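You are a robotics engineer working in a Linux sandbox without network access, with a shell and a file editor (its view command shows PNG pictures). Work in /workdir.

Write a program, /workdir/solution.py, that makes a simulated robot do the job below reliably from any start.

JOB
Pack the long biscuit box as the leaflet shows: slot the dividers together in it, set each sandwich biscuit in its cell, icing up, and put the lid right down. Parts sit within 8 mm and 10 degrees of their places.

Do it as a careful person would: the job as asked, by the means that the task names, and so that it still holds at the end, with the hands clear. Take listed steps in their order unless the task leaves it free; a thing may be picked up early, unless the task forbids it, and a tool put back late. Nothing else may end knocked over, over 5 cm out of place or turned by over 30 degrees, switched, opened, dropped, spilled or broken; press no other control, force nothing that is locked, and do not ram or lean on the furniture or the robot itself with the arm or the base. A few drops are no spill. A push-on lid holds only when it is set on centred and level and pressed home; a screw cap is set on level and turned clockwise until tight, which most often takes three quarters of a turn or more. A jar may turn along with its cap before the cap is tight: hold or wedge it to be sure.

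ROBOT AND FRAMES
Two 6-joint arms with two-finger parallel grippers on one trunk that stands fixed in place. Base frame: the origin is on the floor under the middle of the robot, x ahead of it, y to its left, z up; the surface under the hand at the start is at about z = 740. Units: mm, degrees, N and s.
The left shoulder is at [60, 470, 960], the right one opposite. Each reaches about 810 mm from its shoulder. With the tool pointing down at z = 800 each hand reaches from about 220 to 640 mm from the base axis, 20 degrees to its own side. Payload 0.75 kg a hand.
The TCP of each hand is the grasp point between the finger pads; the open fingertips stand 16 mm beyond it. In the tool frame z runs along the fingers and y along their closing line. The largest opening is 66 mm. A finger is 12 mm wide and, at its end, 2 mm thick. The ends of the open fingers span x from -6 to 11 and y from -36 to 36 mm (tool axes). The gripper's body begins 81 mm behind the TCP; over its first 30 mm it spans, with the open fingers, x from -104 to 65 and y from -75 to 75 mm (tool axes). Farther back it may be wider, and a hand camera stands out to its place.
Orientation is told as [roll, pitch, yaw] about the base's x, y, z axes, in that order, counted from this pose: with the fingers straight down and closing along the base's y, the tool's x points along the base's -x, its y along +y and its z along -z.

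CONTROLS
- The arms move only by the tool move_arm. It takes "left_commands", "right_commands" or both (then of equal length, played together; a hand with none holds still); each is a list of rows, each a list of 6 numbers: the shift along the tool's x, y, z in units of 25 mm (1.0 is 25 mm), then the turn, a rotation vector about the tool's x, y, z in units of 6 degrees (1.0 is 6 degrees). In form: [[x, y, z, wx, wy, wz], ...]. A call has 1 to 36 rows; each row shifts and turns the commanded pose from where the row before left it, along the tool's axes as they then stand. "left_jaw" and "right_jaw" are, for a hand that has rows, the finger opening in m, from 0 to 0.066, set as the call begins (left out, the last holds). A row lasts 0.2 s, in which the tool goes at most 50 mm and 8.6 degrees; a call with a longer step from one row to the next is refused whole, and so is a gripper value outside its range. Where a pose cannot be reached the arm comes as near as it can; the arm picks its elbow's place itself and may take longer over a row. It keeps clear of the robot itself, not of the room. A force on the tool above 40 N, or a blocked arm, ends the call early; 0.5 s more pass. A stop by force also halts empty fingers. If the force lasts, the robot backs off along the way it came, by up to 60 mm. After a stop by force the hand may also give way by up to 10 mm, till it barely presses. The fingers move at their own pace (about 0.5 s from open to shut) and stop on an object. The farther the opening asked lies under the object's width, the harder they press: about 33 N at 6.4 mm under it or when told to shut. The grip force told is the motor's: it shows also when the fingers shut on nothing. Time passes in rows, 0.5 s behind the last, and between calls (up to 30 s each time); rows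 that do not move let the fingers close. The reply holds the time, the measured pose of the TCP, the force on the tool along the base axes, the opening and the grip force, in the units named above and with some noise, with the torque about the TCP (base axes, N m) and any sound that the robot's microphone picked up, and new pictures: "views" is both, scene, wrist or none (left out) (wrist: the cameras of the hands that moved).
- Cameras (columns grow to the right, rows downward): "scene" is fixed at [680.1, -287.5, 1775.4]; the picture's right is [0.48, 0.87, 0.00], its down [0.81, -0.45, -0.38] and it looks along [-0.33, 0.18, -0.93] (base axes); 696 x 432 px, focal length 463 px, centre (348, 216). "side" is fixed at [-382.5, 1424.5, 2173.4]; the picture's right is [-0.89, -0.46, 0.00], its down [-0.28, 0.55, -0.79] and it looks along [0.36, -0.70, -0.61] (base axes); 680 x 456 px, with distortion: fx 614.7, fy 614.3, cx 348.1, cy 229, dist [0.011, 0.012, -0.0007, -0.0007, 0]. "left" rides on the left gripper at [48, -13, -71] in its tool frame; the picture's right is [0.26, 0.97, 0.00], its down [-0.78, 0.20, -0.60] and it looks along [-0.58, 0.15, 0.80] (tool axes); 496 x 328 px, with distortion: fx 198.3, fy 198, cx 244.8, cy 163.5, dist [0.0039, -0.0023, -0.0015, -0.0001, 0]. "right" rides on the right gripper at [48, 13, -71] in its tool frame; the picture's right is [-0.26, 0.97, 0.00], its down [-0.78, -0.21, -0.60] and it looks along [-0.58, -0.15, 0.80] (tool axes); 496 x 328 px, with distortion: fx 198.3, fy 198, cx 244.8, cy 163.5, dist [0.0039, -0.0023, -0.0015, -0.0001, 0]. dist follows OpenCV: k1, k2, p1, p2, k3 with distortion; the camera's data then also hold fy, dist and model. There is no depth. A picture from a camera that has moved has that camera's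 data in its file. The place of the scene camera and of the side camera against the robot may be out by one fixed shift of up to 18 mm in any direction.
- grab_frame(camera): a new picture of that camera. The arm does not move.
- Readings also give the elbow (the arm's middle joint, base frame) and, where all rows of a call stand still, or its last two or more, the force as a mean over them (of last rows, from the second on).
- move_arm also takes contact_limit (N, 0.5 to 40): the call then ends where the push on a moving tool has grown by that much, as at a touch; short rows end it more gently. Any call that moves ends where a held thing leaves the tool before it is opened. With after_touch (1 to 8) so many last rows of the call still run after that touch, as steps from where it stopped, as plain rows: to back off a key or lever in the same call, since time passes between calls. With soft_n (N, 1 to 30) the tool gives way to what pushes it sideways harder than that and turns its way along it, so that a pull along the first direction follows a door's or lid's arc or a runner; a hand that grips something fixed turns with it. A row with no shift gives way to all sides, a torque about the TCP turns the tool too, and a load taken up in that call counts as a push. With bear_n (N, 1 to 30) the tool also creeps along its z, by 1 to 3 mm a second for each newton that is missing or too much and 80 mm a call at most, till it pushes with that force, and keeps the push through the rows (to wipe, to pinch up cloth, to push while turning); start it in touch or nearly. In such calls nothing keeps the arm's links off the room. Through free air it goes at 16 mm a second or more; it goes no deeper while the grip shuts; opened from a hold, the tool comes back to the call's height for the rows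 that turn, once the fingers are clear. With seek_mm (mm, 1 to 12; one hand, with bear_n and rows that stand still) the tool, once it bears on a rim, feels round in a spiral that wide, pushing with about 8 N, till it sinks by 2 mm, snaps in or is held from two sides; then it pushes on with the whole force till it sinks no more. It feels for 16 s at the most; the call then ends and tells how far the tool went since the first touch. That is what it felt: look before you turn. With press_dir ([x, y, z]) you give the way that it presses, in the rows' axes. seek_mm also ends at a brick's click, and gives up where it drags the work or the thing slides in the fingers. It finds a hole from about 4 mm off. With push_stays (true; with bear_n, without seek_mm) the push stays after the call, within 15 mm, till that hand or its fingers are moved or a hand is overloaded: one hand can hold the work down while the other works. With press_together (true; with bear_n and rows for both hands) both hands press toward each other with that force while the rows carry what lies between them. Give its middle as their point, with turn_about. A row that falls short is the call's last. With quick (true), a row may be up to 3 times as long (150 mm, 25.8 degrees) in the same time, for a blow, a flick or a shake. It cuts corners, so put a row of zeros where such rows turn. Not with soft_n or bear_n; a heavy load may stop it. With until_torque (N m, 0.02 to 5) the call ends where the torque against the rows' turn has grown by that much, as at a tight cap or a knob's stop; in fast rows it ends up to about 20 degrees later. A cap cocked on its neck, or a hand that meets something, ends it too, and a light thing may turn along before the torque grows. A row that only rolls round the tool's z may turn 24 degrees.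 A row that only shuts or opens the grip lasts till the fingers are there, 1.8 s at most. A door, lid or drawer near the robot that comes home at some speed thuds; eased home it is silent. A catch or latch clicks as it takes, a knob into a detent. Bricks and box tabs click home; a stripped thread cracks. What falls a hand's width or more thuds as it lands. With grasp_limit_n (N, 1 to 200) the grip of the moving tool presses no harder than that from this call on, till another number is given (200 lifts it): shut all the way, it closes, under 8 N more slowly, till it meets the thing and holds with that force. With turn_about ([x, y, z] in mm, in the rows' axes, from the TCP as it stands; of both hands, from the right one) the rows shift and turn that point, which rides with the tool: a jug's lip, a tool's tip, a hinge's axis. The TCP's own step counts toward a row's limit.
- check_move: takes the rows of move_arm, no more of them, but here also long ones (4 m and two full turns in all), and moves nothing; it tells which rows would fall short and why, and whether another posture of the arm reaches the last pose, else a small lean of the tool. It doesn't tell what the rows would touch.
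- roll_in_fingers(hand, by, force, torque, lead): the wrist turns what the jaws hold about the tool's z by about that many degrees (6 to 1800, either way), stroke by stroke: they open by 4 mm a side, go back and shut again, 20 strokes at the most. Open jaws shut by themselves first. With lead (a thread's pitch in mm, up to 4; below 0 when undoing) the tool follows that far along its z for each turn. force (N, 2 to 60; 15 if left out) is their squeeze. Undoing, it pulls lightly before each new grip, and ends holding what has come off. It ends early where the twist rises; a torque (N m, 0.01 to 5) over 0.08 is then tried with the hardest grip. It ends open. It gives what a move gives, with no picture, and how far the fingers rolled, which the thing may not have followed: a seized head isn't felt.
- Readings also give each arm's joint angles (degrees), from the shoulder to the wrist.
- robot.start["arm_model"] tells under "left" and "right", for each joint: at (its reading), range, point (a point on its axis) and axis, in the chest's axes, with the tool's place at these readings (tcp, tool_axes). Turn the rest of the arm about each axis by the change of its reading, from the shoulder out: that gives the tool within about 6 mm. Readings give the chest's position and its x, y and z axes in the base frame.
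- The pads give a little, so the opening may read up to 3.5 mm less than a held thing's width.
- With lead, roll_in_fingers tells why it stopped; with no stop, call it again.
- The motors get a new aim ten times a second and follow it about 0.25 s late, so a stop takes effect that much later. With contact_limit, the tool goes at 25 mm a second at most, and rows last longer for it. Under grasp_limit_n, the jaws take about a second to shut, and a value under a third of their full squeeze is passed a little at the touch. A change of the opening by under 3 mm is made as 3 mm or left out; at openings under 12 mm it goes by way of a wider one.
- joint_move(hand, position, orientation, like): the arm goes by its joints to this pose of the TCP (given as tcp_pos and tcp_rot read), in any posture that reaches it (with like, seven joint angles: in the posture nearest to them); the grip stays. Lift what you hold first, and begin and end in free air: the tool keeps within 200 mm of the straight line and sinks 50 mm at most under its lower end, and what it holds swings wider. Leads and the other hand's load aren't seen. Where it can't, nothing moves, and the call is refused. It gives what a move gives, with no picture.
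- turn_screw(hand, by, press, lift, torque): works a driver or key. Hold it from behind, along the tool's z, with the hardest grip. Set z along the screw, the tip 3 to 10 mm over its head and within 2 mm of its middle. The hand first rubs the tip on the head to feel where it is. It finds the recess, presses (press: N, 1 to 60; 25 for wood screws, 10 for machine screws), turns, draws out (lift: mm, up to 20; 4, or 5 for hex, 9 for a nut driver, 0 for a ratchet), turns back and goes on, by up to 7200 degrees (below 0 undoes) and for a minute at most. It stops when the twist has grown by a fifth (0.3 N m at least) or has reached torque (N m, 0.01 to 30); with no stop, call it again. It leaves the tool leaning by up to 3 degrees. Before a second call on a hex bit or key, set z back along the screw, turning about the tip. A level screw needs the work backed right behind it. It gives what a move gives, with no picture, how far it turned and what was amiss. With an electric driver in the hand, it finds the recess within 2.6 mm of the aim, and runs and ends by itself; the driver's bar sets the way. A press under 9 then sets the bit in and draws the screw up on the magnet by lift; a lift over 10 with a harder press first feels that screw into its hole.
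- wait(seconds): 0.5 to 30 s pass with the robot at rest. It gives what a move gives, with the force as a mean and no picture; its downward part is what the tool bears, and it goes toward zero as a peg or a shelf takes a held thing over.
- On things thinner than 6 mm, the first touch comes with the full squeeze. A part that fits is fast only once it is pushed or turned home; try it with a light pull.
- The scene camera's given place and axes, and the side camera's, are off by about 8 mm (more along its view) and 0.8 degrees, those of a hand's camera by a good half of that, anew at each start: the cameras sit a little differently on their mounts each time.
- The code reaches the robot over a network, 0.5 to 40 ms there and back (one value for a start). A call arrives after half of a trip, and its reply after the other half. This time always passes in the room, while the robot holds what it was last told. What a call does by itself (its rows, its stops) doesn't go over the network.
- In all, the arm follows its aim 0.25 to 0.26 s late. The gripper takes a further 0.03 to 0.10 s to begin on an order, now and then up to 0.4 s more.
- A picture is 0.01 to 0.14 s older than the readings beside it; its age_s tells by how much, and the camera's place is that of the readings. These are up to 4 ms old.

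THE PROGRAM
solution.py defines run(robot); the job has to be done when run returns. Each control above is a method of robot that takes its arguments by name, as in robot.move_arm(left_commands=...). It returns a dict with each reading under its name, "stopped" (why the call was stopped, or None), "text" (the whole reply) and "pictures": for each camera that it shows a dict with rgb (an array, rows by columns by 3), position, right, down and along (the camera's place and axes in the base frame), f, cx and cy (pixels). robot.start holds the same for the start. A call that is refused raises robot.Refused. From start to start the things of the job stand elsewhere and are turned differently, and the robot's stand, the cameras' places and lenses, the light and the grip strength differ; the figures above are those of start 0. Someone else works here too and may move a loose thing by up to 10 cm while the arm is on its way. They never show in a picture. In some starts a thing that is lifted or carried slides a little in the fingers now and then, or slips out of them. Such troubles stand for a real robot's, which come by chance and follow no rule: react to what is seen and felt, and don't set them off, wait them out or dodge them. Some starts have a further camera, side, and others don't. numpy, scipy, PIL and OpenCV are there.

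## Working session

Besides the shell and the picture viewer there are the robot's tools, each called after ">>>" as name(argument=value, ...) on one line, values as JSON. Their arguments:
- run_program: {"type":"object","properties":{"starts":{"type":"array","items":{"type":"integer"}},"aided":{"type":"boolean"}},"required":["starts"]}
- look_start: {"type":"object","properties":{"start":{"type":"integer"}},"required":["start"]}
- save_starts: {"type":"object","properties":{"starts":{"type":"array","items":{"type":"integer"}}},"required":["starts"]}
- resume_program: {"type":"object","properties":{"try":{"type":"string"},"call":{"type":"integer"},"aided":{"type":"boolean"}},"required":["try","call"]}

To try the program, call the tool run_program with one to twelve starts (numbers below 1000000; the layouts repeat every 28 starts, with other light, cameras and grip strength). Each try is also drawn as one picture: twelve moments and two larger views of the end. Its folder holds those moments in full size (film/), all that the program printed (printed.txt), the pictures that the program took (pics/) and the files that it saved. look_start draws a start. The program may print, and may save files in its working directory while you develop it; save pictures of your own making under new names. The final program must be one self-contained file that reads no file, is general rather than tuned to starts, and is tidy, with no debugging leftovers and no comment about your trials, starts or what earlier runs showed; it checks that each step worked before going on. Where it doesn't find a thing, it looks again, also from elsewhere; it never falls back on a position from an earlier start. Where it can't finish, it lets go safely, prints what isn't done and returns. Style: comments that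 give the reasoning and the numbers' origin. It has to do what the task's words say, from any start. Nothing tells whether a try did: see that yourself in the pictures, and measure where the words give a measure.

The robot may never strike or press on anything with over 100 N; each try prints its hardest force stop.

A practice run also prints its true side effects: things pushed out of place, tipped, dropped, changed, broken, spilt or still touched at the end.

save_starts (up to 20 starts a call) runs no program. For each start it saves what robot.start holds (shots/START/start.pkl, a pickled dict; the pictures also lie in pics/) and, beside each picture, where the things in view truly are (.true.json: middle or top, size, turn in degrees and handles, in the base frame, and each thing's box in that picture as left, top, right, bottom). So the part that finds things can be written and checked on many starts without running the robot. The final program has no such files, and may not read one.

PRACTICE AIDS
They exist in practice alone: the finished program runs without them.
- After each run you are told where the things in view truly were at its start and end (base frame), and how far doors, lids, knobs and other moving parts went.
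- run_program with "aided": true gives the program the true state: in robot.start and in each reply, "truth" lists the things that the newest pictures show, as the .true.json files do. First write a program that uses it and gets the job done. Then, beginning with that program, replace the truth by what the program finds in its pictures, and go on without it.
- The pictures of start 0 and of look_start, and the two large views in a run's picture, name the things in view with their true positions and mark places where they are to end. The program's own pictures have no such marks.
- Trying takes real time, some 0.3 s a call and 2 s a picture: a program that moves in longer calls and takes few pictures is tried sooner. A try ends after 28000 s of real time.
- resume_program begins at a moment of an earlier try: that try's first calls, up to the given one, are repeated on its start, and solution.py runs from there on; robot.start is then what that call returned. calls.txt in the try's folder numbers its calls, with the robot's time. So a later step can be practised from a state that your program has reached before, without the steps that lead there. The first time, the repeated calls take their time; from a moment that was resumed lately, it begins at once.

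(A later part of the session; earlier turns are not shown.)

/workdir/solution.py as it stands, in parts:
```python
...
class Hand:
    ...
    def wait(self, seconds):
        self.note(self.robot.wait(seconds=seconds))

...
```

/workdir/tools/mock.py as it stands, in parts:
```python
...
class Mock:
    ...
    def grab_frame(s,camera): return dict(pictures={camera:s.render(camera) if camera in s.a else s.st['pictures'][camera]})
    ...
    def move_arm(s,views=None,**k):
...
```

>>> resume_program(try="074_start264", call=573)

```text
start 264: the program ran to its end; ended at 956 s after 0 calls; force stops 0; side effects: none; picture: runs/076_start264/film.png
truly, at the start (base frame, mm): long biscuit box middle [381.0, -140.0, 757.0], turned -85.0 degrees; long divider middle [355.0, -490.0, 759.0], turned -75.0 degrees; short divider middle [462.0, -385.0, 759.0], turned 15.0 degrees; short divider middle [474.0, -433.0, 759.0], turned 15.0 degrees; short divider middle [487.0, -481.0, 759.0], turned 15.0 degrees; short divider middle [500.0, -530.0, 759.0], turned 15.0 degrees; heart sandwich biscuit middle [388.0, 78.0, 754.0], turned -96.0 degrees; flower sandwich biscuit middle [337.0, 216.0, 754.0], turned -96.0 degrees; round sandwich biscuit middle [526.0, 129.0, 754.0], turned -96.0 degrees; heart sandwich biscuit middle [402.0, 209.0, 754.0], turned -96.0 degrees; flower sandwich biscuit middle [453.0, 71.0, 754.0], turned -96.0 degrees; flower sandwich biscuit middle [329.0, 151.0, 754.0], turned -96.0 degrees; heart sandwich biscuit middle [468.0, 202.0, 754.0], turned -96.0 degrees; round sandwich biscuit middle [519.0, 63.0, 754.0], turned -96.0 degrees; flower sandwich biscuit middle [395.0, 143.0, 754.0], turned -96.0 degrees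; heart sandwich biscuit middle [322.0, 85.0, 754.0], turned -96.0 degrees
truly, at the end (base frame, mm): long biscuit box middle [381.0, -140.0, 757.0], turned -85.0 degrees; long divider middle [382.0, -140.0, 757.0], turned 95.0 degrees; short divider middle [384.0, -166.0, 757.0], turned 5.0 degrees; short divider middle [388.0, -217.0, 757.0], turned 5.0 degrees; short divider middle [380.0, -114.0, 757.0], turned 5.0 degrees; short divider middle [375.0, -62.0, 757.0], turned 5.0 degrees; heart sandwich biscuit middle [411.0, -191.0, 754.0], turned -85.0 degrees; flower sandwich biscuit middle [416.0, -241.0, 754.0], turned -85.0 degrees; round sandwich biscuit middle [406.0, -141.0, 754.0], turned -85.0 degrees; heart sandwich biscuit middle [273.0, 3.0, 750.0], turned -63.0 degrees; flower sandwich biscuit middle [400.0, -87.0, 754.0], turned -85.0 degrees; flower sandwich biscuit middle [347.0, -37.0, 754.0], turned -80.0 degrees; heart sandwich biscuit middle [351.0, -88.0, 754.0], turned -86.0 degrees; round sandwich biscuit middle [355.0, -142.0, 754.0], turned -84.0 degrees; flower sandwich biscuit middle [360.0, -195.0, 754.0], turned -84.0 degrees; heart sandwich biscuit middle [397.0, -38.0, 754.0], turned -85.0 degrees
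{'time': 956.4, 'left_tcp_pos': [300.8, 433.4, 958.4], 'left_opening': 49.0, 'left_grip_force': 0.0, 'right_tcp_pos': [281.9, -2.4, 764.9], 'right_opening': 50.0, 'right_grip_force': 0.1}
```

```bash
cd /workdir && cp final_074.py solution.py
```

```text
(no output)
```

```bash
cd /workdir && cat > probe.py <<'EOF'
def run(robot):
    s = robot.start
    print({k: s[k] for k in s if k.endswith(("opening", "grip_force", "tcp_pos", "time"))})
EOF
cp probe.py solution.py
```

```text
(no output)
```

>>> resume_program(try="074_start264", call=578)

```text
start 264: the program ran to its end; ended at 965 s after 0 calls; force stops 0; side effects: gb heart3 broken; gb heart3 is still touched; picture: runs/077_start264/film.png
truly, at the start (base frame, mm): long biscuit box middle [381.0, -140.0, 757.0], turned -85.0 degrees; long divider middle [355.0, -490.0, 759.0], turned -75.0 degrees; short divider middle [462.0, -385.0, 759.0], turned 15.0 degrees; short divider middle [474.0, -433.0, 759.0], turned 15.0 degrees; short divider middle [487.0, -481.0, 759.0], turned 15.0 degrees; short divider middle [500.0, -530.0, 759.0], turned 15.0 degrees; heart sandwich biscuit middle [388.0, 78.0, 754.0], turned -96.0 degrees; flower sandwich biscuit middle [337.0, 216.0, 754.0], turned -96.0 degrees; round sandwich biscuit middle [526.0, 129.0, 754.0], turned -96.0 degrees; heart sandwich biscuit middle [402.0, 209.0, 754.0], turned -96.0 degrees; flower sandwich biscuit middle [453.0, 71.0, 754.0], turned -96.0 degrees; flower sandwich biscuit middle [329.0, 151.0, 754.0], turned -96.0 degrees; heart sandwich biscuit middle [468.0, 202.0, 754.0], turned -96.0 degrees; round sandwich biscuit middle [519.0, 63.0, 754.0], turned -96.0 degrees; flower sandwich biscuit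 middle [395.0, 143.0, 754.0], turned -96.0 degrees; heart sandwich biscuit middle [322.0, 85.0, 754.0], turned -96.0 degrees
truly, at the end (base frame, mm): long biscuit box middle [381.0, -140.0, 757.0], turned -85.0 degrees; long divider middle [382.0, -140.0, 757.0], turned 95.0 degrees; short divider middle [384.0, -166.0, 757.0], turned 5.0 degrees; short divider middle [388.0, -217.0, 757.0], turned 5.0 degrees; short divider middle [380.0, -114.0, 757.0], turned 5.0 degrees; short divider middle [375.0, -62.0, 757.0], turned 5.0 degrees; heart sandwich biscuit middle [411.0, -191.0, 754.0], turned -85.0 degrees; flower sandwich biscuit middle [416.0, -241.0, 754.0], turned -85.0 degrees; round sandwich biscuit middle [406.0, -141.0, 754.0], turned -85.0 degrees; heart sandwich biscuit middle [274.0, 5.0, 750.0], turned -64.0 degrees; flower sandwich biscuit middle [400.0, -87.0, 754.0], turned -85.0 degrees; flower sandwich biscuit middle [347.0, -37.0, 754.0], turned -80.0 degrees; heart sandwich biscuit middle [351.0, -88.0, 754.0], turned -86.0 degrees; round sandwich biscuit middle [355.0, -142.0, 754.0], turned -84.0 degrees; flower sandwich biscuit middle [360.0, -195.0, 754.0], turned -84.0 degrees; heart sandwich biscuit middle [397.0, -38.0, 754.0], turned -85.0 degrees
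{'time': 964.6, 'left_tcp_pos': [301.1, 433.6, 959.0], 'left_opening': 49.0, 'left_grip_force': 0.0, 'right_tcp_pos': [283.3, 1.4, 765.8], 'right_opening': 27.5, 'right_grip_force': 3.3}
```

```bash
cd /workdir && cp final_074.py solution.py
```

```text
(no output)
```

```bash
cd /workdir && cat > probe.py <<'EOF'
def run(robot):
    s = robot.start
    print({k: s[k] for k in s if k.endswith(("opening", "grip_force", "tcp_pos", "time", "contact_force"))})
    print(s["text"])
EOF
cp probe.py solution.py
```

```text
(no output)
```

>>> resume_program(try="074_start264", call=575)

```text
start 264: the program ran to its end; ended at 961 s after 0 calls; force stops 0; side effects: gb heart3 broken; gb heart3 is still touched; picture: runs/078_start264/film.png
truly, at the start (base frame, mm): long biscuit box middle [381.0, -140.0, 757.0], turned -85.0 degrees; long divider middle [355.0, -490.0, 759.0], turned -75.0 degrees; short divider middle [462.0, -385.0, 759.0], turned 15.0 degrees; short divider middle [474.0, -433.0, 759.0], turned 15.0 degrees; short divider middle [487.0, -481.0, 759.0], turned 15.0 degrees; short divider middle [500.0, -530.0, 759.0], turned 15.0 degrees; heart sandwich biscuit middle [388.0, 78.0, 754.0], turned -96.0 degrees; flower sandwich biscuit middle [337.0, 216.0, 754.0], turned -96.0 degrees; round sandwich biscuit middle [526.0, 129.0, 754.0], turned -96.0 degrees; heart sandwich biscuit middle [402.0, 209.0, 754.0], turned -96.0 degrees; flower sandwich biscuit middle [453.0, 71.0, 754.0], turned -96.0 degrees; flower sandwich biscuit middle [329.0, 151.0, 754.0], turned -96.0 degrees; heart sandwich biscuit middle [468.0, 202.0, 754.0], turned -96.0 degrees; round sandwich biscuit middle [519.0, 63.0, 754.0], turned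 -96.0 degrees; flower sandwich biscuit middle [395.0, 143.0, 754.0], turned -96.0 degrees; heart sandwich biscuit middle [322.0, 85.0, 754.0], turned -96.0 degrees
truly, at the end (base frame, mm): long biscuit box middle [381.0, -140.0, 757.0], turned -85.0 degrees; long divider middle [382.0, -140.0, 757.0], turned 95.0 degrees; short divider middle [384.0, -166.0, 757.0], turned 5.0 degrees; short divider middle [388.0, -217.0, 757.0], turned 5.0 degrees; short divider middle [380.0, -114.0, 757.0], turned 5.0 degrees; short divider middle [375.0, -62.0, 757.0], turned 5.0 degrees; heart sandwich biscuit middle [411.0, -191.0, 754.0], turned -85.0 degrees; flower sandwich biscuit middle [416.0, -241.0, 754.0], turned -85.0 degrees; round sandwich biscuit middle [406.0, -141.0, 754.0], turned -85.0 degrees; heart sandwich biscuit middle [274.0, 4.0, 750.0], turned -64.0 degrees; flower sandwich biscuit middle [400.0, -87.0, 754.0], turned -85.0 degrees; flower sandwich biscuit middle [347.0, -37.0, 754.0], turned -80.0 degrees; heart sandwich biscuit middle [351.0, -88.0, 754.0], turned -86.0 degrees; round sandwich biscuit middle [355.0, -142.0, 754.0], turned -84.0 degrees; flower sandwich biscuit middle [360.0, -195.0, 754.0], turned -84.0 degrees; heart sandwich biscuit middle [397.0, -38.0, 754.0], turned -85.0 degrees
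{'time': 961.0, 'left_tcp_pos': [301.0, 433.5, 958.8], 'left_contact_force': [0.9, -0.9, -0.3], 'left_opening': 49.0, 'left_grip_force': 0.0, 'right_tcp_pos': [283.1, 1.1, 765.9], 'right_contact_force': [0.6, 1.3, 1.1], 'right_opening': 29.2, 'right_grip_force': 6.8}
time: 961.0
left_tcp_pos: [301.0, 433.5, 958.8]
left_tcp_rot: [5.4, 0.4, -4.4]
left_contact_force: [0.9, -0.9, -0.3]
left_mean force: [1.46, -0.98, -1.59]
left_moment: [0.0, -0.04, 0.02]
left_opening: 49.0
left_grip_force: 0.0
left_joint angles: [12.9, -17.4, 0.0, 128.2, -5.6, 70.5, 10.4]
left_elbow: [27.9, 476.8, 1264.0]
right_tcp_pos: [283.1, 1.1, 765.9]
right_tcp_rot: [-1.4, -0.5, -14.1]
right_contact_force: [0.6, 1.3, 1.1]
right_mean force: [0.17, 0.05, 1.72]
right_moment: [-0.09, 0.02, 0.01]
right_opening: 29.2
right_grip_force: 6.8
right_joint angles: [64.9, 48.7, 0.0, 70.8, -0.8, 61.8, 79.4]
right_elbow: [172.0, -230.0, 1112.9]
right joints allow a turn about the tool's z of: [90.0, -250.0]
chest position: [0.1, -0.1, 960.0]
chest axes: [[1.0, 0.0, 0.0], [0.0, 1.0, 0.0], [0.0, 0.0, 1.0]]
```

```bash
cd /workdir && cp final_074.py solution.py
```

```text
(no output)
```

```bash
cd /workdir && for d in src_old1 src_nip src_v027 src_v028 src_v029 src_v046 src_v059 src_v065; do echo "=== $d $(stat -c %y $d | cut -c1-19)"; grep -h -A22 -E "def (shut|nip|squeeze|close|clasp)\b" $d/*.py | head -60; done; ls tools
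```

```text
=== src_old1 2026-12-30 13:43:32
    def shut(self, force):
        """Shuts the fingers, and waits till they have come to rest."""
        for _ in range(4):
            before = self.opening
            self.set_jaw(0.0, grasp_limit_n=force)
            if abs(self.opening - before) < 0.5:
                break

    def holds(self):
        return self.opening > 0.5 * self.width

    def strain(self, T):
        """How awkward a pose is: near full stretch, near the end of the roll, or with the wrist
        straight, where its two rolls work against each other."""
        if not self.reaches(T, 7):
            return np.inf
        q = joints(self.side, T)
        return ((max(stretch(self.side, T) - 545, 0) / 25) ** 2 + (q[5] / 130) ** 4 + (q[3] / 70) ** 2
                + (max(30 - q[4], 0) / 10) ** 2)

    def look(self):
        """A new picture. What was learnt of the arm's error in another posture fades."""
        self.play([self.aim], views="wrist")
=== src_nip 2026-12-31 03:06:20
    def shut(self, force=200.0):
        """Shuts the fingers. Each order drives them a step further into a soft thing, so it is
        repeated only while they hardly press."""
        for _ in range(3):
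            self.set_jaw(0.0, grasp_limit_n=force)
            self.wait(1.0)
            if self.squeeze > 0.8:
                break

    def squeezes(self, count):
        """The present reading of the grip's force and later ones, each with some 0.35 N of noise."""
        for i in range(count):
            if i:
                self.wait(0.5)
            yield self.squeeze

    def nip(self, width, wide):
        """Takes a soft thing of about this width with 1 to 2 N; tells whether that worked.

        Told to shut, the fingers hunt for their limit in jerks, which may dent. So they are sent to
        just under the width in one least step, 3 mm, and farther each time that they hardly press.
        """
        for opening in width - np.array([1.5, 2.2, 2.9, 3.6, 4.3]):
            self.set_jaw(opening + 3.2, grasp_limit_n=200)
            self.set_jaw(opening, grasp_limit_n=GENTLE)
            self.wait(1.5)
            # Fingers that have overshot by half a step go back by a whole one.
            if np.mean(list(self.squeezes(4))) > 0.7 and self.opening > opening - 1.3:
                return True
            self.set_jaw(wide, grasp_limit_n=200)
        return False

    def holds(self):
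        """Fingers that have lost their thing go on shutting, once they are told to."""
        if self.held.kind in BISCUITS and not any(squeeze > 0.35 for squeeze in self.squeezes(6)):
            self.shut(GENTLE)
        return self.opening > 0.5 * self.width

    def strain(self, T):
=== src_v027 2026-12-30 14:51:05
    def shut(self, force):
        """Shuts the fingers, and waits till they have come to rest."""
        for _ in range(4):
            before = self.opening
            self.set_jaw(0.0, grasp_limit_n=force)
            if abs(self.opening - before) < 0.5:
                break

    def holds(self):
        return self.opening > 0.5 * self.width

    def strain(self, T):
        """How awkward a pose is: near full stretch, near the end of the roll, or with the wrist
        straight, where its two rolls work against each other."""
        if not self.reaches(T, 7):
            return np.inf
        q = joints(self.side, T)
        return ((max(stretch(self.side, T) - 545, 0) / 25) ** 2 + (q[5] / 130) ** 4 + (q[3] / 70) ** 2
                + (max(30 - q[4], 0) / 10) ** 2)

    def look(self):
        """A new picture. What was learnt of the arm's error in another posture fades."""
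        self.play([self.aim], views="wrist")
=== src_v028 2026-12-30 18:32:58
    def shut(self, force):
        """Shuts the fingers, and waits till they have come to rest."""
        for _ in range(4):
            before = self.opening
            self.set_jaw(0.0, grasp_limit_n=force)
            if abs(self.opening - before) < 0.5:
                break

    def holds(self):
        return self.opening > 0.5 * self.width

    def strain(self, T):
        """How awkward a pose is: near full stretch, near the end of the roll, or with the wrist
        straight, where its two rolls work against each other."""
        if not self.reaches(T, 7):
            return np.inf
        q = joints(self.side, T)
        return ((max(stretch(self.side, T) - 545, 0) / 25) ** 2 + (q[5] / 130) ** 4 + (q[3] / 70) ** 2
                + (max(30 - q[4], 0) / 10) ** 2)

    def look(self):
        """A new picture. What was learnt of the arm's error in another posture fades."""
        self.play([self.aim], views="wrist")
=== src_v029 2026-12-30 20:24:18
    def shut(self, force):
        """Shuts the fingers, and waits till they have come to rest."""
        for _ in range(4):
            before = self.opening
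            self.set_jaw(0.0, grasp_limit_n=force)
            if abs(self.opening - before) < 0.5:
                break

    def holds(self):
        return self.opening > 0.5 * self.width

    def strain(self, T):
        """How awkward a pose is: near full stretch, near the end of the roll, or with the wrist
        straight, where its two rolls work against each other."""
        if not self.reaches(T, 7):
            return np.inf
        q = joints(self.side, T)
        return ((max(stretch(self.side, T) - 545, 0) / 25) ** 2 + (q[5] / 130) ** 4 + (q[3] / 70) ** 2
                + (max(30 - q[4], 0) / 10) ** 2)

    def look(self):
        """A new picture. What was learnt of the arm's error in another posture fades."""
        self.play([self.aim], views="wrist")
=== src_v046 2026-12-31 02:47:59
    def shut(self, force=200.0):
        """Shuts the fingers. Each order drives them a step further into a soft thing, so it is
        repeated only while they hardly press."""
        for _ in range(3):
            self.set_jaw(0.0, grasp_limit_n=force)
            self.wait(1.0)
            if self.squeeze > 0.8:
                break

    def holds(self):
        """Fingers that have lost their thing go on shutting."""
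        return self.opening > 0.5 * self.width

    def strain(self, T):
        """How awkward a pose is: near full stretch, near the end of the roll, or with the wrist
        straight, where its two rolls work against each other."""
        if not self.reaches(T, 7):
            return np.inf
        q = joints(self.side, T)
        return ((max(stretch(self.side, T) - 545, 0) / 25) ** 2 + (q[5] / 130) ** 4 + (q[3] / 70) ** 2
                + (max(30 - q[4], 0) / 10) ** 2)

    def look(self):
=== src_v059 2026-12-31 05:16:56
    def shut(self, force=200.0):
        """Shuts the fingers, which hunt for their limit for up to two seconds. Each order drives them
        a step further into a soft thing, so it is repeated only while they hardly press."""
        for _ in range(3):
            self.set_jaw(0.0, grasp_limit_n=force)
            self.wait(2.0)
            if self.squeeze > 0.8:
                break

    def holds(self):
        """Fingers that have lost their thing go on shutting."""
        return self.opening > 0.5 * self.width

    def strain(self, T):
        """How awkward a pose is: near full stretch, near the end of the roll, or with the wrist
        straight, where its two rolls work against each other."""
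        if not self.reaches(T, 7):
            return np.inf
        q = joints(self.side, T)
        return ((max(stretch(self.side, T) - 545, 0) / 25) ** 2 + (q[5] / 130) ** 4 + (q[3] / 70) ** 2
                + (max(30 - q[4], 0) / 10) ** 2)

    def look(self):
=== src_v065 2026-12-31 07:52:15
    def shut(self, force=200.0):
        """Shuts the fingers, which hunt for their limit for up to two seconds. Each order drives them
        a step further into a soft thing, so it is repeated only while they hardly press."""
        for _ in range(3):
            self.set_jaw(0.0, grasp_limit_n=force)
            self.wait(2.0)
            if self.squeeze > 0.8:
                break

    def holds(self):
        """Fingers that have lost their thing go on shutting."""
        return self.opening > 0.5 * self.width

    def strain(self, T):
        """How awkward a pose is: near full stretch, near the end of the roll, or with the wrist
        straight, where its two rolls work against each other."""
        if not self.reaches(T, 7):
            return np.inf
        q = joints(self.side, T)
        return ((max(stretch(self.side, T) - 545, 0) / 25) ** 2 + (q[5] / 130) ** 4 + (q[3] / 70) ** 2
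                + (max(30 - q[4], 0) / 10) ** 2)

    def look(self):
an_grip3.py
an_grip4.py
base.py
build.sh
debug.py
dev.py
e1.py
e10.py
e11.py
e12.py
e13.py
e14.py
e15.py
e16.py
e17.py
e2.py
e3.py
e4.py
e5.py
e6.py
e7.py
e8.py
e9.py
ed.py
geo.py
gr.py
gr2.py
kin0.py
lay.py
lids.json
mock.py
mont.py
multi.py
rep.py
show.py
sum.py
sum.sh
t1.py
t10.py
t11.py
t12.py
t13.py
t14.py
t15.py
t16.py
t17.py
t18.py
t19.py
t2.py
t20.py
t21.py
t22.py
t23.py
t24.py
t25.py
t26.py
t27.py
t28.py
t29.py
t3.py
t30.py
t31.py
t32.py
t33.py
t34.py
t4.py
t40.py
t41.py
t42.py
t43.py
t44.py
t45.py
t46.py
t47.py
t48.py
t49.py
t5.py
t50.py
t51.py
t52.py
t53.py
t54.py
t6.py
t60.py
t7.py
t8.py
t9.py
truth.py
unused.py
x_anchor.py
x_film.py
x_grip.py
x_grip2.py
x_grip3.py
x_grip4.py
x_wedge.py
zoom.py
```

```bash
cd /workdir && cat tools/debug.py; cat src/50_things.py
```

```text
# ---- debug ----
import pickle, os, sys, time
np.set_printoptions(suppress=True,precision=2,linewidth=200)
_fit=fit_outline;DBG=dict(n=0,tag='',ims={},on=True)
def _draw(view,placed,others,label,sc=1.5):
    im=cv2.resize((255*(view.rgb[...,::-1]/255)**.8).astype(np.uint8),None,fx=sc,fy=sc,interpolation=cv2.INTER_CUBIC)
    for i,(s,T) in enumerate(placed):
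        p,t=s.outline(view,T,others+placed[:i]+placed[i+1:])
        if not len(p): continue
        px,out=normals(view,T,p,t);off,cl=find_edges(view,s.colour,px,out,2)
        for (u,v),o,c in zip(px,off,cl): cv2.circle(im,(int((u+.5)*sc),int((v+.5)*sc)),1,(0,255,0) if c>.25 and abs(o)<1 else (255,0,0),-1)
    im=im[::-1,::-1].copy();cv2.putText(im,label,(4,18),0,.55,(0,255,255),1);return im
_LOG=open('log.txt','w');_robot=[None]
def log(*a): print(*a,file=_LOG,flush=True)
def fit_outline(view,place,sigma,others=lambda x:[],reaches=(12,6,3,2),start=None):
    f=_fit(view,place,sigma,others,reaches,start);pl=place(f.x)
    if pl[0][0].colour!='dark':
        DBG['n']+=1;name=[k.name for k in globals().values() if isinstance(k,Kind) and k.shape is pl[0][0]]
        label=f"{DBG['n']} {sys._getframe(1).f_code.co_name} {name[0] if name else ''} m{f.matched} s{f.share:.2f}"
        log('   fit',label,'pic',DBG.get('pic'),'' if len(f.x)==10 else f.x)
        DBG['ims'][DBG['n']]=cv2.imencode('.jpg',_draw(view,pl,others(f.x),label),[1,85])[1]
    return f
_look=Hand.look
def look(self):
    v=_look(self);DBG['pic']=DBG.get('pic',0)+1
    DBG.setdefault('looks',[]).append(dict(side=self.side,q=self.q,offset=self.offset,mount=self.mount,opening=self.opening,grip=self.grip,held=self.held and self.held.kind.name,time=self.reply.get('time'),truth=self.reply.get('truth'),
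        picture={k:(cv2.imencode('.png',np.asarray(x,np.uint8))[1] if k=='rgb' else x) for k,x in self.reply['pictures'][self.side].items()}))
    log(f"look {DBG['pic']} {self.side} t={self.reply.get('time')} open {self.opening} sq {self.squeeze}",p4(self.T@shift(z=TIP)@DOWN));return v
Hand.look=look
_loc=Hand.locate
def locate(self,thing,*a,**k):
    r=_loc(self,thing,*a,**k)
    if r: log('      ->',thing.kind.name,p4(thing.T),'off',self.offset)
    return r
Hand.locate=locate
_play=Hand.play
def play(self,*a,**k):
    r=_play(self,*a,**k)
    if not r: log('PLAY STOPPED',self.reply['stopped'],[l for l in self.reply['text'].split('\n') if 'reach' in l])
    s=[l for l in self.reply['text'].split('\n') if any(w in l for w in('sound','heard','thud','click','crack'))]
    if s: log('SOUND',self.reply['time'],s)
    return r
Hand.play=play
_move=Hand.move
def move(self,*goals,**k):
    q0,T0,lag=self.q,self.T,np.c_[self.sag,TRAIL];r=_move(self,*goals,**k);g=goals[-1]
    DBG.setdefault('moves',[]).append(dict(side=self.side,q0=q0,q=self.q,aim=self.aim,want=joints(self.side,g)-self.offset,lag=lag,k=k,T0=T0,T=self.T,goal=g,held=self.held and self.held.kind.name,by=sys._getframe(1).f_code.co_name))
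    tip=lambda T:apply(T,(0,0,TIP))
    log('      mv',self.side[0],'by',tip(g)-tip(T0),'err',tip(self.T)-tip(g),'str',round(stretch(self.side,g)),'sag',self.sag);return r
Hand.move=move
_shut=Hand.shut
def shut(self,*a,**k):
    t=self.reply['time'];_shut(self,*a,**k);log('shut',self.side,self.opening,self.reply[self.side+'_grip_force'],a and a[0][:1],round((self.reply['time']-t+1)/3.9),p4(self.T@shift(z=TIP)@DOWN))
Hand.shut=shut
_insp=Table.inspect
def inspect(self,hand,*a,**k):
    g=hand.grip;r=_insp(self,hand,*a,**k);log('   IN BOX' if k.get('box',True) else '   LOW',hand.held.kind.name,p4(r))
    DBG.setdefault('insp',[]).append(dict(pic=DBG['pic'],kind=hand.held.kind.name,box=self.box.T,prior=g,grip=hand.grip,T=hand.T,found=r,low=not k.get('box',True),source=hand.source,parts=[(p.kind.name,p.T) for p in self.packed()]));return r
Table.inspect=inspect
_meas=Table.measure
def measure(self,hand,part,*a,**k):
    r=_meas(self,hand,part,*a,**k);log('   MEASURED',part.kind.name,None if r is None else p4(inv(part.seat)@r));return r
Table.measure=measure
_ti=Trouble.__init__
def ti(self,*a): log('TROUBLE',*a);_ti(self,*a)
Trouble.__init__=ti
def p4(T):
    y=yaw_of(T);l=unstep(turn('z',-y)@T);return f'[{T[0,3]:.1f} {T[1,3]:.1f} {T[2,3]:.1f}] yaw {y:.2f} tilt {l[3]:.2f} {l[4]:.2f}'
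_run=run
def run(robot):
    try: _run(robot)
    except Exception:
        import traceback;log(traceback.format_exc());print(traceback.format_exc()[-600:])
    finally: pickle.dump(DBG,open('dbg.pkl','wb'))
if hasattr(Hand,'nip'):
    _nip=Hand.nip;_sj=Hand.set_jaw;_wt=Hand.wait;TR=[None]
    def sj(self,o,**k):
        _sj(self,o,**k)
        if TR[0] is not None: TR[0].append(f"|{o:.1f}{'!' if self.reply['stopped'] else ''}>{self.opening}/{self.squeeze}")
    def wt(self,s):
        _wt(self,s)
        if TR[0] is not None: TR[0].append(f"{self.opening}/{self.squeeze}")
    def nip(self,w,wide):
        TR[0]=[];r=_nip(self,w,wide);log('nip',self.side[0],f'{w:.1f}',r,' '.join(TR[0]));TR[0]=None;return r
    Hand.nip,Hand.set_jaw,Hand.wait=nip,sj,wt
# ---------------------------------------------------------------------------------------------
# The things, as measured in the hands' cameras. Each has its origin under its middle, with z up,
# y along the box and x toward the box's back.
# ---------------------------------------------------------------------------------------------

RIM, FLOOR = 34.4, 3.6
CARD_HEIGHT = 26.0
PITCH = 52.0
LID_HEIGHT = 18.5
BISCUIT_HEIGHT = 20.5
MAT, TRAY = TABLE + 6, TABLE + 4


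def frame(half_width, half_length, breadth, bottom, inner_bottom, top):
    """Four mitred walls."""
    corners = [(1, 1), (1, -1), (-1, -1), (-1, 1)]
    return [np.array([(sx * (half_width - inward), sy * (half_length - inward), z)
                      for sx, sy in (corners[i], corners[i - 1])
                      for inward, z in ((0, bottom), (0, top), (breadth, inner_bottom), (breadth, top))])
            for i in range(4)]


def ring(half_width, half_length):
    return [(sx * half_width, sy * half_length) for sx, sy in ((1, 1), (1, -1), (-1, -1), (-1, 1), (1, 1))]


class Kind:
    """What one sort of thing looks like, and the turn (period) that leaves it the same.

    For search(), its colour shows at the heights levels along the lines on, and not along the
    lines off.
    """

    def __init__(self, name, shape, period, levels, on, off):
        self.name, self.shape, self.period = name, shape, period
        self.levels, self.on, self.off = levels, on, off
        self.radius, self.height = norm(shape.corners[:, :2]).max(), shape.corners[:, 2].max()
        self.sides = ConvexHull(shape.corners[:, :2]).equations


def biscuit_kind(name, colour, period, radius):
    """A biscuit is known by its icing, whose radius is given over the angle from the back."""
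    angles = np.arange(-177.5, 180, 5)
    rim = np.c_[np.cos(np.radians(angles)), np.sin(np.radians(angles)), 0 * angles] * radius(angles)[:, None]
    tangents = np.roll(rim, -1, axis=0) - np.roll(rim, 1, axis=0)
    tangents /= norm(tangents)[:, None]
    # The baked part stands out by 1.3 mm round the icing, whose rim lies 1 mm under its top.
    body = np.vstack([1.07 * rim[::6], 1.07 * rim[::6] + (0, 0, BISCUIT_HEIGHT)])
    rim[:, 2] = BISCUIT_HEIGHT - 1
    shape = Contour(colour, body, rim, tangents, rim + np.cross((0, 0, 1), tangents), dome=1.9)
    loop = np.vstack([rim, rim[:1]])[:, :2]
    return Kind(name, shape, period, [BISCUIT_HEIGHT], [0.4 * loop, 0.75 * loop], [1.35 * loop])


BOX = Kind("box", Shape("pink", frame(53.5, 131.5, 2.5, 0, FLOOR, RIM)), 180, [RIM - 2, RIM - 16],
           [ring(52, 130)], [ring(42, 120), ring(62, 140)])
RIBBON = [block(-57, 57, -8, 8, LID_HEIGHT, LID_HEIGHT + 1), block(-19, 19, -25, 25, LID_HEIGHT, LID_HEIGHT + 15)]
LID = Kind("lid", Shape("pink", frame(57, 135, 2, 0, 0, LID_HEIGHT)
                        + frame(57, 135, 10.3, LID_HEIGHT - 1.5, LID_HEIGHT - 1.5, LID_HEIGHT), RIBBON),
           180, [LID_HEIGHT], [ring(52, 130)], [ring(36, 114), ring(68, 146)])
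ZIGZAG = np.array([(-50, 127), (0, 127), (0, -127), (50, -127)])
LONG = Kind("long divider", Shape("card", [block(-1, 1, -128, 128, 0, CARD_HEIGHT),
                                           block(-50, 0, 126, 128, 0, CARD_HEIGHT),
                                           block(0, 50, -128, -126, 0, CARD_HEIGHT)]),
            180, [CARD_HEIGHT - 2, CARD_HEIGHT - 12], [ZIGZAG], [ZIGZAG + 9, ZIGZAG - 9])
SHORT = Kind("short divider", Shape("card", [block(-50, 50, -1, 1, 0, CARD_HEIGHT)]),
             180, [CARD_HEIGHT - 2, CARD_HEIGHT - 12], [[(-48, 0), (48, 0)]],
             [[(-48, 9), (48, 9)], [(-48, -9), (48, -9)], [(57, 0), (90, 0)], [(-57, 0), (-90, 0)]])
HEART = biscuit_kind("heart", "rose", 360, lambda a: np.interp(
    np.abs(a), np.arange(0, 181, 10), [10.0, 12.0, 16.2, 18.9, 20.5, 21.1, 20.6, 19.4, 17.9, 16.3, 14.8,
                                       13.7, 13.05, 12.8, 12.8, 13.2, 13.9, 15.2, 16.8]))
FLOWER = biscuit_kind("flower", "green", 60, lambda a: 14.65 + 3.55 * np.abs(np.sin(np.radians(3 * a))) ** 1.4)
ROUND = biscuit_kind("round biscuit", "lilac", 30, lambda a: 17.4 + 0.33 * np.cos(np.radians(12 * a)))
BISCUITS = HEART, FLOWER, ROUND


def breadth(kind, tool):
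    """The width of a thing along the closing line of a tool pose on it."""
    return np.ptp(apply(inv(tool), kind.shape.corners)[:, 1])


class Thing:
    """A thing at the pose T, whose height may be out by level_doubt. Once packed, it has a seat."""

    def __init__(self, kind, T, level_doubt=0.5):
        self.kind, self.T, self.level_doubt = kind, T, level_doubt
        self.seat, self.misses = None, 0


def facing(kind, T, yaw):
    """Of the poses in which a thing looks just as at T, the one turned nearest to yaw."""
    return T @ turn("z", yaw + wrap(yaw_of(T) - yaw, kind.period) - yaw_of(T))


def search(view, kind, base, middle, radius, grid=2.0):
    """Likely poses of a kind of thing that stands on the level base, the best first.

    The picture is laid flat at each of the kind's levels. Only over the thing's footprint does
    its colour show at all of them, and that map is matched with the footprint at every turn.
    """
    half = int((kind.radius + 45) / grid)
    steps = np.arange(-2 * (half + int(radius / grid)), 2 * (half + int(radius / grid)) + 1) * grid / 2
    x, y = np.meshgrid(middle[0] + steps, middle[1] + steps, indexing="ij")
    pixels = [view.pixels(np.stack([x, y, 0 * x + base + z], axis=-1)) for z in kind.levels]
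    seen = np.all([view.shows(p) for p in pixels], axis=0).astype(np.float32)
    colour = np.min([sample(view.share(kind.shape.colour), p) for p in pixels], axis=0) * seen
    slack = 3 if kind.radius < 30 else 5
    maps = cv2.dilate(colour, np.ones((slack, slack), np.uint8))[::2, ::2], colour[::2, ::2]
    seen = np.ascontiguousarray(seen[::2, ::2])
    yaws = np.arange(0, kind.period, min(np.degrees(4.0 / kind.radius), 10)) - kind.period / 2
    best, best_yaw = -1.0, 0.0
    for yaw in yaws:
        means = []
        for lines, image in zip((kind.on, kind.off), maps):
            stencil = np.zeros((2 * half + 1, 2 * half + 1), np.float32)
            cv2.polylines(stencil, [np.round((np.array(line) @ turn("z", yaw)[:2, :2].T / grid + half)[:, ::-1])
                                    .astype(np.int32) for line in lines], False, 1.0)
            total, visible = (cv2.matchTemplate(np.ascontiguousarray(m), stencil / stencil.sum(), cv2.TM_CCORR)
                              for m in (image * seen, seen))
            # A thing that is partly out of sight is judged by the part that shows.
            means.append(total / np.maximum(visible, 0.6))
        score = means[0] - 1.5 * means[1]
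        best, best_yaw = np.maximum(best, score), np.where(score > best, yaw, best_yaw)
    peaks = np.argwhere((best == cv2.dilate(best, np.ones((21, 21), np.uint8))) & (best > 0.15))
    found = [(best[i, j], flat(x[2 * (i + half), 0], y[0, 2 * (j + half)], base, best_yaw[i, j])) for i, j in peaks]
    return sorted(found, key=lambda f: -f[0])
```

```bash
cd /workdir && ls -la --time-style=full-iso tools/x_grip* tools/an_grip* tools/gr*.py | cut -c24-; for f in tools/x_grip.py tools/x_grip2.py tools/x_grip3.py tools/x_grip4.py; do echo "=== $f"; cat $f; done; grep -l "x_grip\|def trace" runs/*/solution.py 2>/dev/null | head
```

```text
t  574 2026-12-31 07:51:07.881040641 +0000 tools/an_grip3.py
t  576 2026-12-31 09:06:09.373510923 +0000 tools/an_grip4.py
t  258 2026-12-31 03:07:06.382798420 +0000 tools/gr.py
t  769 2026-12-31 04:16:06.867360723 +0000 tools/gr2.py
t 1758 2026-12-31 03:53:17.276719147 +0000 tools/x_grip.py
t 1445 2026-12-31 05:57:48.221034259 +0000 tools/x_grip2.py
t 1437 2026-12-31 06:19:02.464813698 +0000 tools/x_grip3.py
t 1503 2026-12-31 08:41:15.573525568 +0000 tools/x_grip4.py
=== tools/x_grip.py

def run(robot):
    out=open('grips.txt','w');rng=np.random.default_rng(1)
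    table=Table(robot);table.get_bearings();take_stock(table);hand=table.left
    things=sorted([t for k in BISCUITS for t in table.loose(k)],key=lambda t:(t.kind.name,t.T[0,3]))
    for i,b in enumerate(things):
        try:
            H=[(2,-3.8,44),(2,3.8,-44),(2,-3.8,224),(2,3.8,136)] if b.kind is HEART else HOLDS[b.kind]
            c,(x,y,yaw,lean)=min((max(hand.strain(shift(z=z)@b.T@pinch(x,y,16,yaw,l)) for z in (0,48))+l**2/400,(x,y,yaw,l)) for (x,y,yaw) in H for l in range(0,50,7))
            G=pinch(x,y,BISCUIT_HEIGHT-4,yaw,lean);w=breadth(b.kind,G)-1.2*(b.kind is ROUND);s=[]
            for k,g in enumerate(rng.permutation([0.7,1.4,2.1,2.8,3.5,4.2,5,6,7,8,17,17])):
                if k%3==0:
                    table.carry(hand,shift(z=28)@b.T@G,pace=8,jaw=OPEN) if s else table.travel(hand,shift(z=32)@b.T@G)
                    hand.look()
                    if not table.see(hand,b): break
                    T=b.T@G
                    table.carry(hand,T,pace=4,touching=True,jaw=w+17);hand.settle(T,1.5,tries=2)
                if g<17: hand.set_jaw(w+g,grasp_limit_n=200)
                g0=hand.opening-w
                hand.set_jaw(0,grasp_limit_n=1.6);o0=hand.opening;st=bool(hand.reply['stopped']);t0=hand.reply['time'];hand.wait(2.0);q=[hand.squeeze]
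                for _ in range(3): hand.wait(.5);q.append(hand.squeeze)
                s.append([o0,st,hand.opening,round(float(np.mean(q)),2),round(float(g0),1)])
                hand.set_jaw(w+17)
            print(repr((b.kind.name[0],b.T[:2,3].round().tolist(),round(float(w),1),lean,s)).replace('np.float64',''),file=out,flush=True);table.rise(hand)
        except Trouble as t: print(t)
=== tools/x_grip2.py

def run(robot):
    out=open('grips.txt','w');seed=int(robot.start['left_tcp_pos'][0]*10)%4
    table=Table(robot);table.get_bearings();take_stock(table);hand=table.left
    things=[t for k in BISCUITS for t in table.loose(k)]
    P=np.array([t.T[:2,3] for t in things])@turn('z',table.front)[:2,:2];P=np.round((P-(P[:,0].max()-198,P[:,1].min()))/66).astype(int)
    IDX={(0,0):9,(0,1):5,(0,2):1,(1,0):0,(1,1):8,(1,2):3,(2,0):4,(2,2):6,(3,0):7,(3,1):2}
    SLOT={0:0,3:1,6:2,9:3,1:0,4:1,5:2,8:3,2:0,7:2};say={}
    for b,p in zip(things,P):
        try:
            i=IDX[tuple(p)];M='ABCD'[(SLOT[i]+seed)%4]
            c,grip=easiest(hand,biscuit_grips(b.kind),b.T)
            w=breadth(b.kind,grip);table.approach(hand,b,grip,w+17);s=[];w-=1.2*(b.kind is ROUND)
            for rep in range(10):
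                if M in 'CD': hand.set_jaw(w+1.5,grasp_limit_n=200)
                hand.set_jaw(dict(A=0,B=w-4,C=w-3.5,D=w-5)[M],grasp_limit_n=2.5);a=[hand.opening,bool(hand.reply['stopped'])];q=[];o=[]
                hand.wait(1.5)
                for _ in range(3): hand.wait(.5);q.append(hand.squeeze);o.append(hand.opening)
                s.append(a+[o,q]);hand.set_jaw(w+17,grasp_limit_n=200)
            say[i]=M
            print(repr((M,i,b.kind.name[0],round(float(w),1),s)),file=out,flush=True);table.rise(hand)
        except (Trouble,KeyError) as t: pass
    table.park(hand);print(' '.join(f'{i}{say[i]}' for i in sorted(say)))
=== tools/x_grip3.py

def run(robot):
    out=open('grips.txt','w');seed=int(robot.start['left_tcp_pos'][0]*10)%4
    table=Table(robot);table.get_bearings();take_stock(table);hand=table.left
    things=[t for k in BISCUITS for t in table.loose(k)]
    P=np.array([t.T[:2,3] for t in things])@turn('z',table.front)[:2,:2];P=np.round((P-(P[:,0].max()-198,P[:,1].min()))/66).astype(int)
    IDX={(0,0):9,(0,1):5,(0,2):1,(1,0):0,(1,1):8,(1,2):3,(2,0):4,(2,2):6,(3,0):7,(3,1):2}
    SLOT={0:0,3:1,6:2,9:3,1:0,4:1,5:2,8:3,2:0,7:2};say={}
    for b,p in zip(things,P):
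        try:
            i=IDX[tuple(p)];M='ABCD'[(SLOT[i]+seed)%4]
            c,grip=easiest(hand,[o for o in biscuit_grips(b.kind) if b.kind is not HEART or breadth(HEART,o[1])<36],b.T)
            w=breadth(b.kind,grip);table.approach(hand,b,grip,w+17);s=[];w-=1.2*(b.kind is ROUND)
            for rep in range(12):
                hand.set_jaw(0,grasp_limit_n=dict(A=2.5,B=3.6,C=4.8,D=1.0)[M]);a=[hand.opening,bool(hand.reply['stopped'])];q=[];o=[]
                hand.wait(1.0)
                for _ in range(3): hand.wait(.5);q.append(hand.squeeze);o.append(hand.opening)
                s.append(a+[o,q]);hand.set_jaw(w+17,grasp_limit_n=200)
            say[i]=M
            print(repr((M,i,b.kind.name[0],round(float(w),1),s)),file=out,flush=True);table.rise(hand)
        except (Trouble,KeyError) as t: pass
    table.park(hand);print(' '.join(f'{i}{say[i]}' for i in sorted(say)))
=== tools/x_grip4.py

def run(robot):
    out=open('grips.txt','w');seed=int(robot.start['left_tcp_pos'][0]*10)%2
    table=Table(robot);table.get_bearings();take_stock(table);hand=table.left
    things=[t for k in BISCUITS for t in table.loose(k)]
    P=np.array([t.T[:2,3] for t in things])@turn('z',table.front)[:2,:2];P=np.round((P-(P[:,0].max()-198,P[:,1].min()))/66).astype(int)
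    IDX={(0,0):9,(0,1):5,(0,2):1,(1,0):0,(1,1):8,(1,2):3,(2,0):4,(2,2):6,(3,0):7,(3,1):2}
    SLOT={0:0,3:1,6:2,9:3,1:0,4:1,5:2,8:3,2:0,7:1};say={}
    for b,p in zip(things,P):
        try:
            i=IDX[tuple(p)];M='AB'[(SLOT[i]+seed)%2]
            c,grip=easiest(hand,[o for o in biscuit_grips(b.kind) if b.kind is not HEART or breadth(HEART,o[1])<36],b.T)
            w=breadth(b.kind,grip);table.approach(hand,b,grip,w+17);s=[];w-=1.2*(b.kind is ROUND)
            for rep in range(10):
                tr=[]
                for k in range(4):
                    hand.set_jaw(0,grasp_limit_n=1.0 if k==0 or M=='A' else 2.0);a=hand.opening
                    hand.wait(1.5);q=hand.squeeze;hand.wait(.5);q=(q+hand.squeeze)/2
                    tr.append((a,hand.opening,round(q,1)))
                    if q>1.7: break
                s.append(tr);hand.set_jaw(w+17,grasp_limit_n=200)
            say[i]=M
            print(repr((M,i,b.kind.name[0],round(float(w),1),s)),file=out,flush=True);table.rise(hand)
        except (Trouble,KeyError) as t: pass
    table.park(hand);print(' '.join(f'{i}{say[i]}' for i in sorted(say)))
runs/033_start115/solution.py
```

```bash
cd /workdir && cat tools/an_grip3.py tools/an_grip4.py tools/gr2.py; ls runs | sed 's/_start.*//' | uniq -c | awk '{printf "%s:%s ", $2,$1}'; echo; ls runs/04[4-9]* runs/05[0-9]* runs/06[0-9]* -d | tr '\n' ' '
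```

```text
import glob,ast,numpy as np,collections
D=collections.defaultdict(list)
for f in sorted(glob.glob('runs/065_*/grips.txt')):
    for l in open(f):
        M,i,k,w,s=ast.literal_eval(l)
        comp=[w-min(x[2]+[x[0]]) for x in s]; q=[np.mean(x[3]) for x in s]
        print(f[9:-10],M,i,k,w,' '.join(f'{c:4.1f}/{qq:3.1f}' for c,qq in zip(comp,q)), sum(x[1] for x in s))
        D[M,k]+=list(zip(comp,q))
for key in sorted(D):
    a=np.array(D[key]);print(key,len(a),'comp',np.percentile(a[:,0],[5,50,95,100]).round(1),'sq',np.percentile(a[:,1],[5,25,50,75,95,100]).round(1))
import glob,ast,numpy as np,collections
D=collections.defaultdict(list);N=collections.defaultdict(list)
for f in sorted(glob.glob('runs/067_*/grips.txt')):
    for l in open(f):
        M,i,k,w,s=ast.literal_eval(l)
        if f.endswith('92/grips.txt'): print(M,i,k,' | '.join(' '.join(f'{w-o:.1f}/{q}' for a,o,q in tr) for tr in s[:6]))
        for tr in s: D[M,len(tr)].append((w-tr[-1][1],tr[-1][2]))
for key in sorted(D):
    a=np.array(D[key]);print(key,len(a),'comp',np.percentile(a[:,0],[5,50,95,100]).round(1),'sq',np.percentile(a[:,1],[5,25,50,75,95,100]).round(1))
import sys,glob,numpy as np
for f in sorted(glob.glob(f'/workdir/runs/{sys.argv[1]}*/grips.txt')):
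    B=[eval(l) for l in open(f)];B=[b for b in B if len(b[4])>3 and min(a[2] for a in b[4])>20]
    # k from within-biscuit differences
    D=np.array([(a[2]-c[2],a[3]-c[3]) for b in B for a,c in zip(b[4][1:],b[4])]);k=-(D[:,1]@D[:,1])/(D[:,0]@D[:,1])
    print(f,'k',round(k,2))
    R=np.array([(a[4],a[3],(c[2]+c[3]/k)-(a[2]+a[3]/k),a[1]) for b in B for a,c in zip(b[4][1:],b[4])])
    E=[0,1,1.75,2.45,3.15,3.85,4.6,5.5,6.5,7.5,9,20]
    for lo,hi in zip([-2]+E[1:],E[1:]):
        r=R[(R[:,0]>=lo)&(R[:,0]<hi)]
        if len(r): print(f' gap {lo}-{hi} n{len(r)} dent {r[:,2].mean():.2f} max {r[:,2].max():.1f} stop {r[:,3].mean():.1f} sq',np.sort(r[:,1]).round(1))
002:1 004:1 005:1 006:1 007:1 008:3 009:2 010:1 011:2 012:1 013:1 014:4 015:3 016:1 017:1 018:2 019:2 020:1 021:1 022:3 023:1 024:6 025:1 026:1 027:6 028:12 029:12 030:4 031:1 032:1 033:1 034:3 035:2 036:1 037:1 038:1 039:1 040:1 041:2 042:12 043:1 044:6 045:1 046:6 047:1 048:1 049:1 050:1 051:1 052:1 053:1 054:2 055:4 056:4 057:3 058:3 059:12 060:1 061:1 062:8 063:12 064:8 065:6 066:8 067:4 068:12 069:6 070:12 071:12 072:1 073:12 074:12 075:1 076:1 077:1 078:1 mock0:1 mock1:1 mock14:1 mock17:1 mock18:1 mock19:1 mock22:1 mock3:1 mock5:1 mock9:1 
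runs/044_start119 runs/044_start121 runs/044_start123 runs/044_start124 runs/044_start126 runs/044_start127 runs/045_start118 runs/046_start117 runs/046_start118 runs/046_start121 runs/046_start122 runs/046_start124 runs/046_start126 runs/047_start90 runs/048_start90 runs/049_start90 runs/050_start92 runs/051_start92 runs/052_start92 runs/053_start92 runs/054_start118 runs/054_start92 runs/055_start118 runs/055_start121 runs/055_start126 runs/055_start92 runs/056_start118 runs/056_start121 runs/056_start126 runs/056_start92 runs/057_start118 runs/057_start123 runs/057_start92 runs/058_start118 runs/058_start123 runs/058_start92 runs/059_start128 runs/059_start129 runs/059_start130 runs/059_start131 runs/059_start132 runs/059_start133 runs/059_start134 runs/059_start135 runs/059_start136 runs/059_start137 runs/059_start138 runs/059_start139 runs/060_start17 runs/061_start14 runs/062_start129 runs/062_start130 runs/062_start144 runs/062_start154 runs/062_start157 runs/062_start158 runs/062_start185 runs/062_start186 runs/063_start200 runs/063_start201 runs/063_start202 runs/063_start203 runs/063_start204 runs/063_start205 runs/063_start206 runs/063_start207 runs/063_start208 runs/063_start209 runs/063_start210 runs/063_start211 runs/064_start118 runs/064_start123 runs/064_start134 runs/064_start135 runs/064_start210 runs/064_start211 runs/064_start90 runs/064_start92 runs/065_start118 runs/065_start123 runs/065_start134 runs/065_start135 runs/065_start211 runs/065_start92 runs/066_start118 runs/066_start123 runs/066_start134 runs/066_start135 runs/066_start210 runs/066_start211 runs/066_start90 runs/066_start92 runs/067_start118 runs/067_start123 runs/067_start211 runs/067_start92 runs/068_start212 runs/068_start213 runs/068_start214 runs/068_start215 runs/068_start216 runs/068_start217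 runs/068_start218 runs/068_start219 runs/068_start220 runs/068_start221 runs/068_start222 runs/068_start223 runs/069_start214 runs/069_start219 runs/069_start220 runs/069_start221 runs/069_start222 runs/069_start92 
```

```bash
cd /workdir && cat > probe.py <<'EOF'
import time
def run(robot):
    out = open("trace.txt", "w")
    def show(r):
        return f"{r.get('time')}:{r.get('right_opening')}/{r.get('right_grip_force')}"
    r = robot.check_move(right_commands=[[0]*6])
    print(r.keys(), r["text"][:300])
    r = robot.grab_frame(camera="right")
    print(r.keys(), r["text"][:300])
    for k in range(3):
        r = robot.move_arm(right_commands=[[0, 0, 0.004 * (-1) ** k, 0, 0, 0]], right_jaw=0.0, grasp_limit_n=1.0)
        line = [show(r), str(r["stopped"])]
        for i in range(4):
            r = robot.wait(seconds=0.5)
            line.append(show(r))
        print(" ".join(line))
        r = robot.move_arm(right_commands=[[0]*6]*2, right_jaw=0.05)
        print(show(r))
EOF
cp probe.py solution.py
```

```text
(no output)
```

>>> resume_program(try="074_start264", call=574)

```text
start 264: the program ran to its end; ended at 979 s after 20 calls; force stops 0; side effects: gb heart3 broken; picture: runs/079_start264/film.png
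truly, at the start (base frame, mm): long biscuit box middle [381.0, -140.0, 757.0], turned -85.0 degrees; long divider middle [355.0, -490.0, 759.0], turned -75.0 degrees; short divider middle [462.0, -385.0, 759.0], turned 15.0 degrees; short divider middle [474.0, -433.0, 759.0], turned 15.0 degrees; short divider middle [487.0, -481.0, 759.0], turned 15.0 degrees; short divider middle [500.0, -530.0, 759.0], turned 15.0 degrees; heart sandwich biscuit middle [388.0, 78.0, 754.0], turned -96.0 degrees; flower sandwich biscuit middle [337.0, 216.0, 754.0], turned -96.0 degrees; round sandwich biscuit middle [526.0, 129.0, 754.0], turned -96.0 degrees; heart sandwich biscuit middle [402.0, 209.0, 754.0], turned -96.0 degrees; flower sandwich biscuit middle [453.0, 71.0, 754.0], turned -96.0 degrees; flower sandwich biscuit middle [329.0, 151.0, 754.0], turned -96.0 degrees; heart sandwich biscuit middle [468.0, 202.0, 754.0], turned -96.0 degrees; round sandwich biscuit middle [519.0, 63.0, 754.0], turned -96.0 degrees; flower sandwich biscuit middle [395.0, 143.0, 754.0], turned -96.0 degrees; heart sandwich biscuit middle [322.0, 85.0, 754.0], turned -96.0 degrees
truly, at the end (base frame, mm): long biscuit box middle [381.0, -140.0, 757.0], turned -85.0 degrees; long divider middle [382.0, -140.0, 757.0], turned 95.0 degrees; short divider middle [384.0, -166.0, 757.0], turned 5.0 degrees; short divider middle [388.0, -217.0, 757.0], turned 5.0 degrees; short divider middle [380.0, -114.0, 757.0], turned 5.0 degrees; short divider middle [375.0, -62.0, 757.0], turned 5.0 degrees; heart sandwich biscuit middle [411.0, -191.0, 754.0], turned -85.0 degrees; flower sandwich biscuit middle [416.0, -241.0, 754.0], turned -85.0 degrees; round sandwich biscuit middle [406.0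, -141.0, 754.0], turned -85.0 degrees; heart sandwich biscuit middle [273.0, 4.0, 750.0], turned -63.0 degrees; flower sandwich biscuit middle [400.0, -87.0, 754.0], turned -85.0 degrees; flower sandwich biscuit middle [347.0, -37.0, 754.0], turned -80.0 degrees; heart sandwich biscuit middle [351.0, -88.0, 754.0], turned -86.0 degrees; round sandwich biscuit middle [355.0, -142.0, 754.0], turned -84.0 degrees; flower sandwich biscuit middle [360.0, -195.0, 754.0], turned -84.0 degrees; heart sandwich biscuit middle [397.0, -38.0, 754.0], turned -85.0 degrees
dict_keys(['stopped', 'text', 'every row is in reach', 'pictures']) every row is in reach
dict_keys(['stopped', 'text', 'taken', 'pictures']) taken
960.3:32.6/7.9 None 961.3:28.9/0.8 962.3:26.2/7.5 963.3:27.5/4.0 964.3:27.5/4.0
965.2:49.6/0.1
967.1:31.3/1.4 None 968.1:30.9/1.7 969.1:30.9/1.0 970.2:30.9/0.9 971.2:30.9/1.1
972.3:50.0/0.1
974.2:31.3/1.1 None 975.2:31.3/0.6 976.2:31.3/0.4 977.2:31.3/1.2 978.2:31.3/1.1
979.4:50.3/0.2
```

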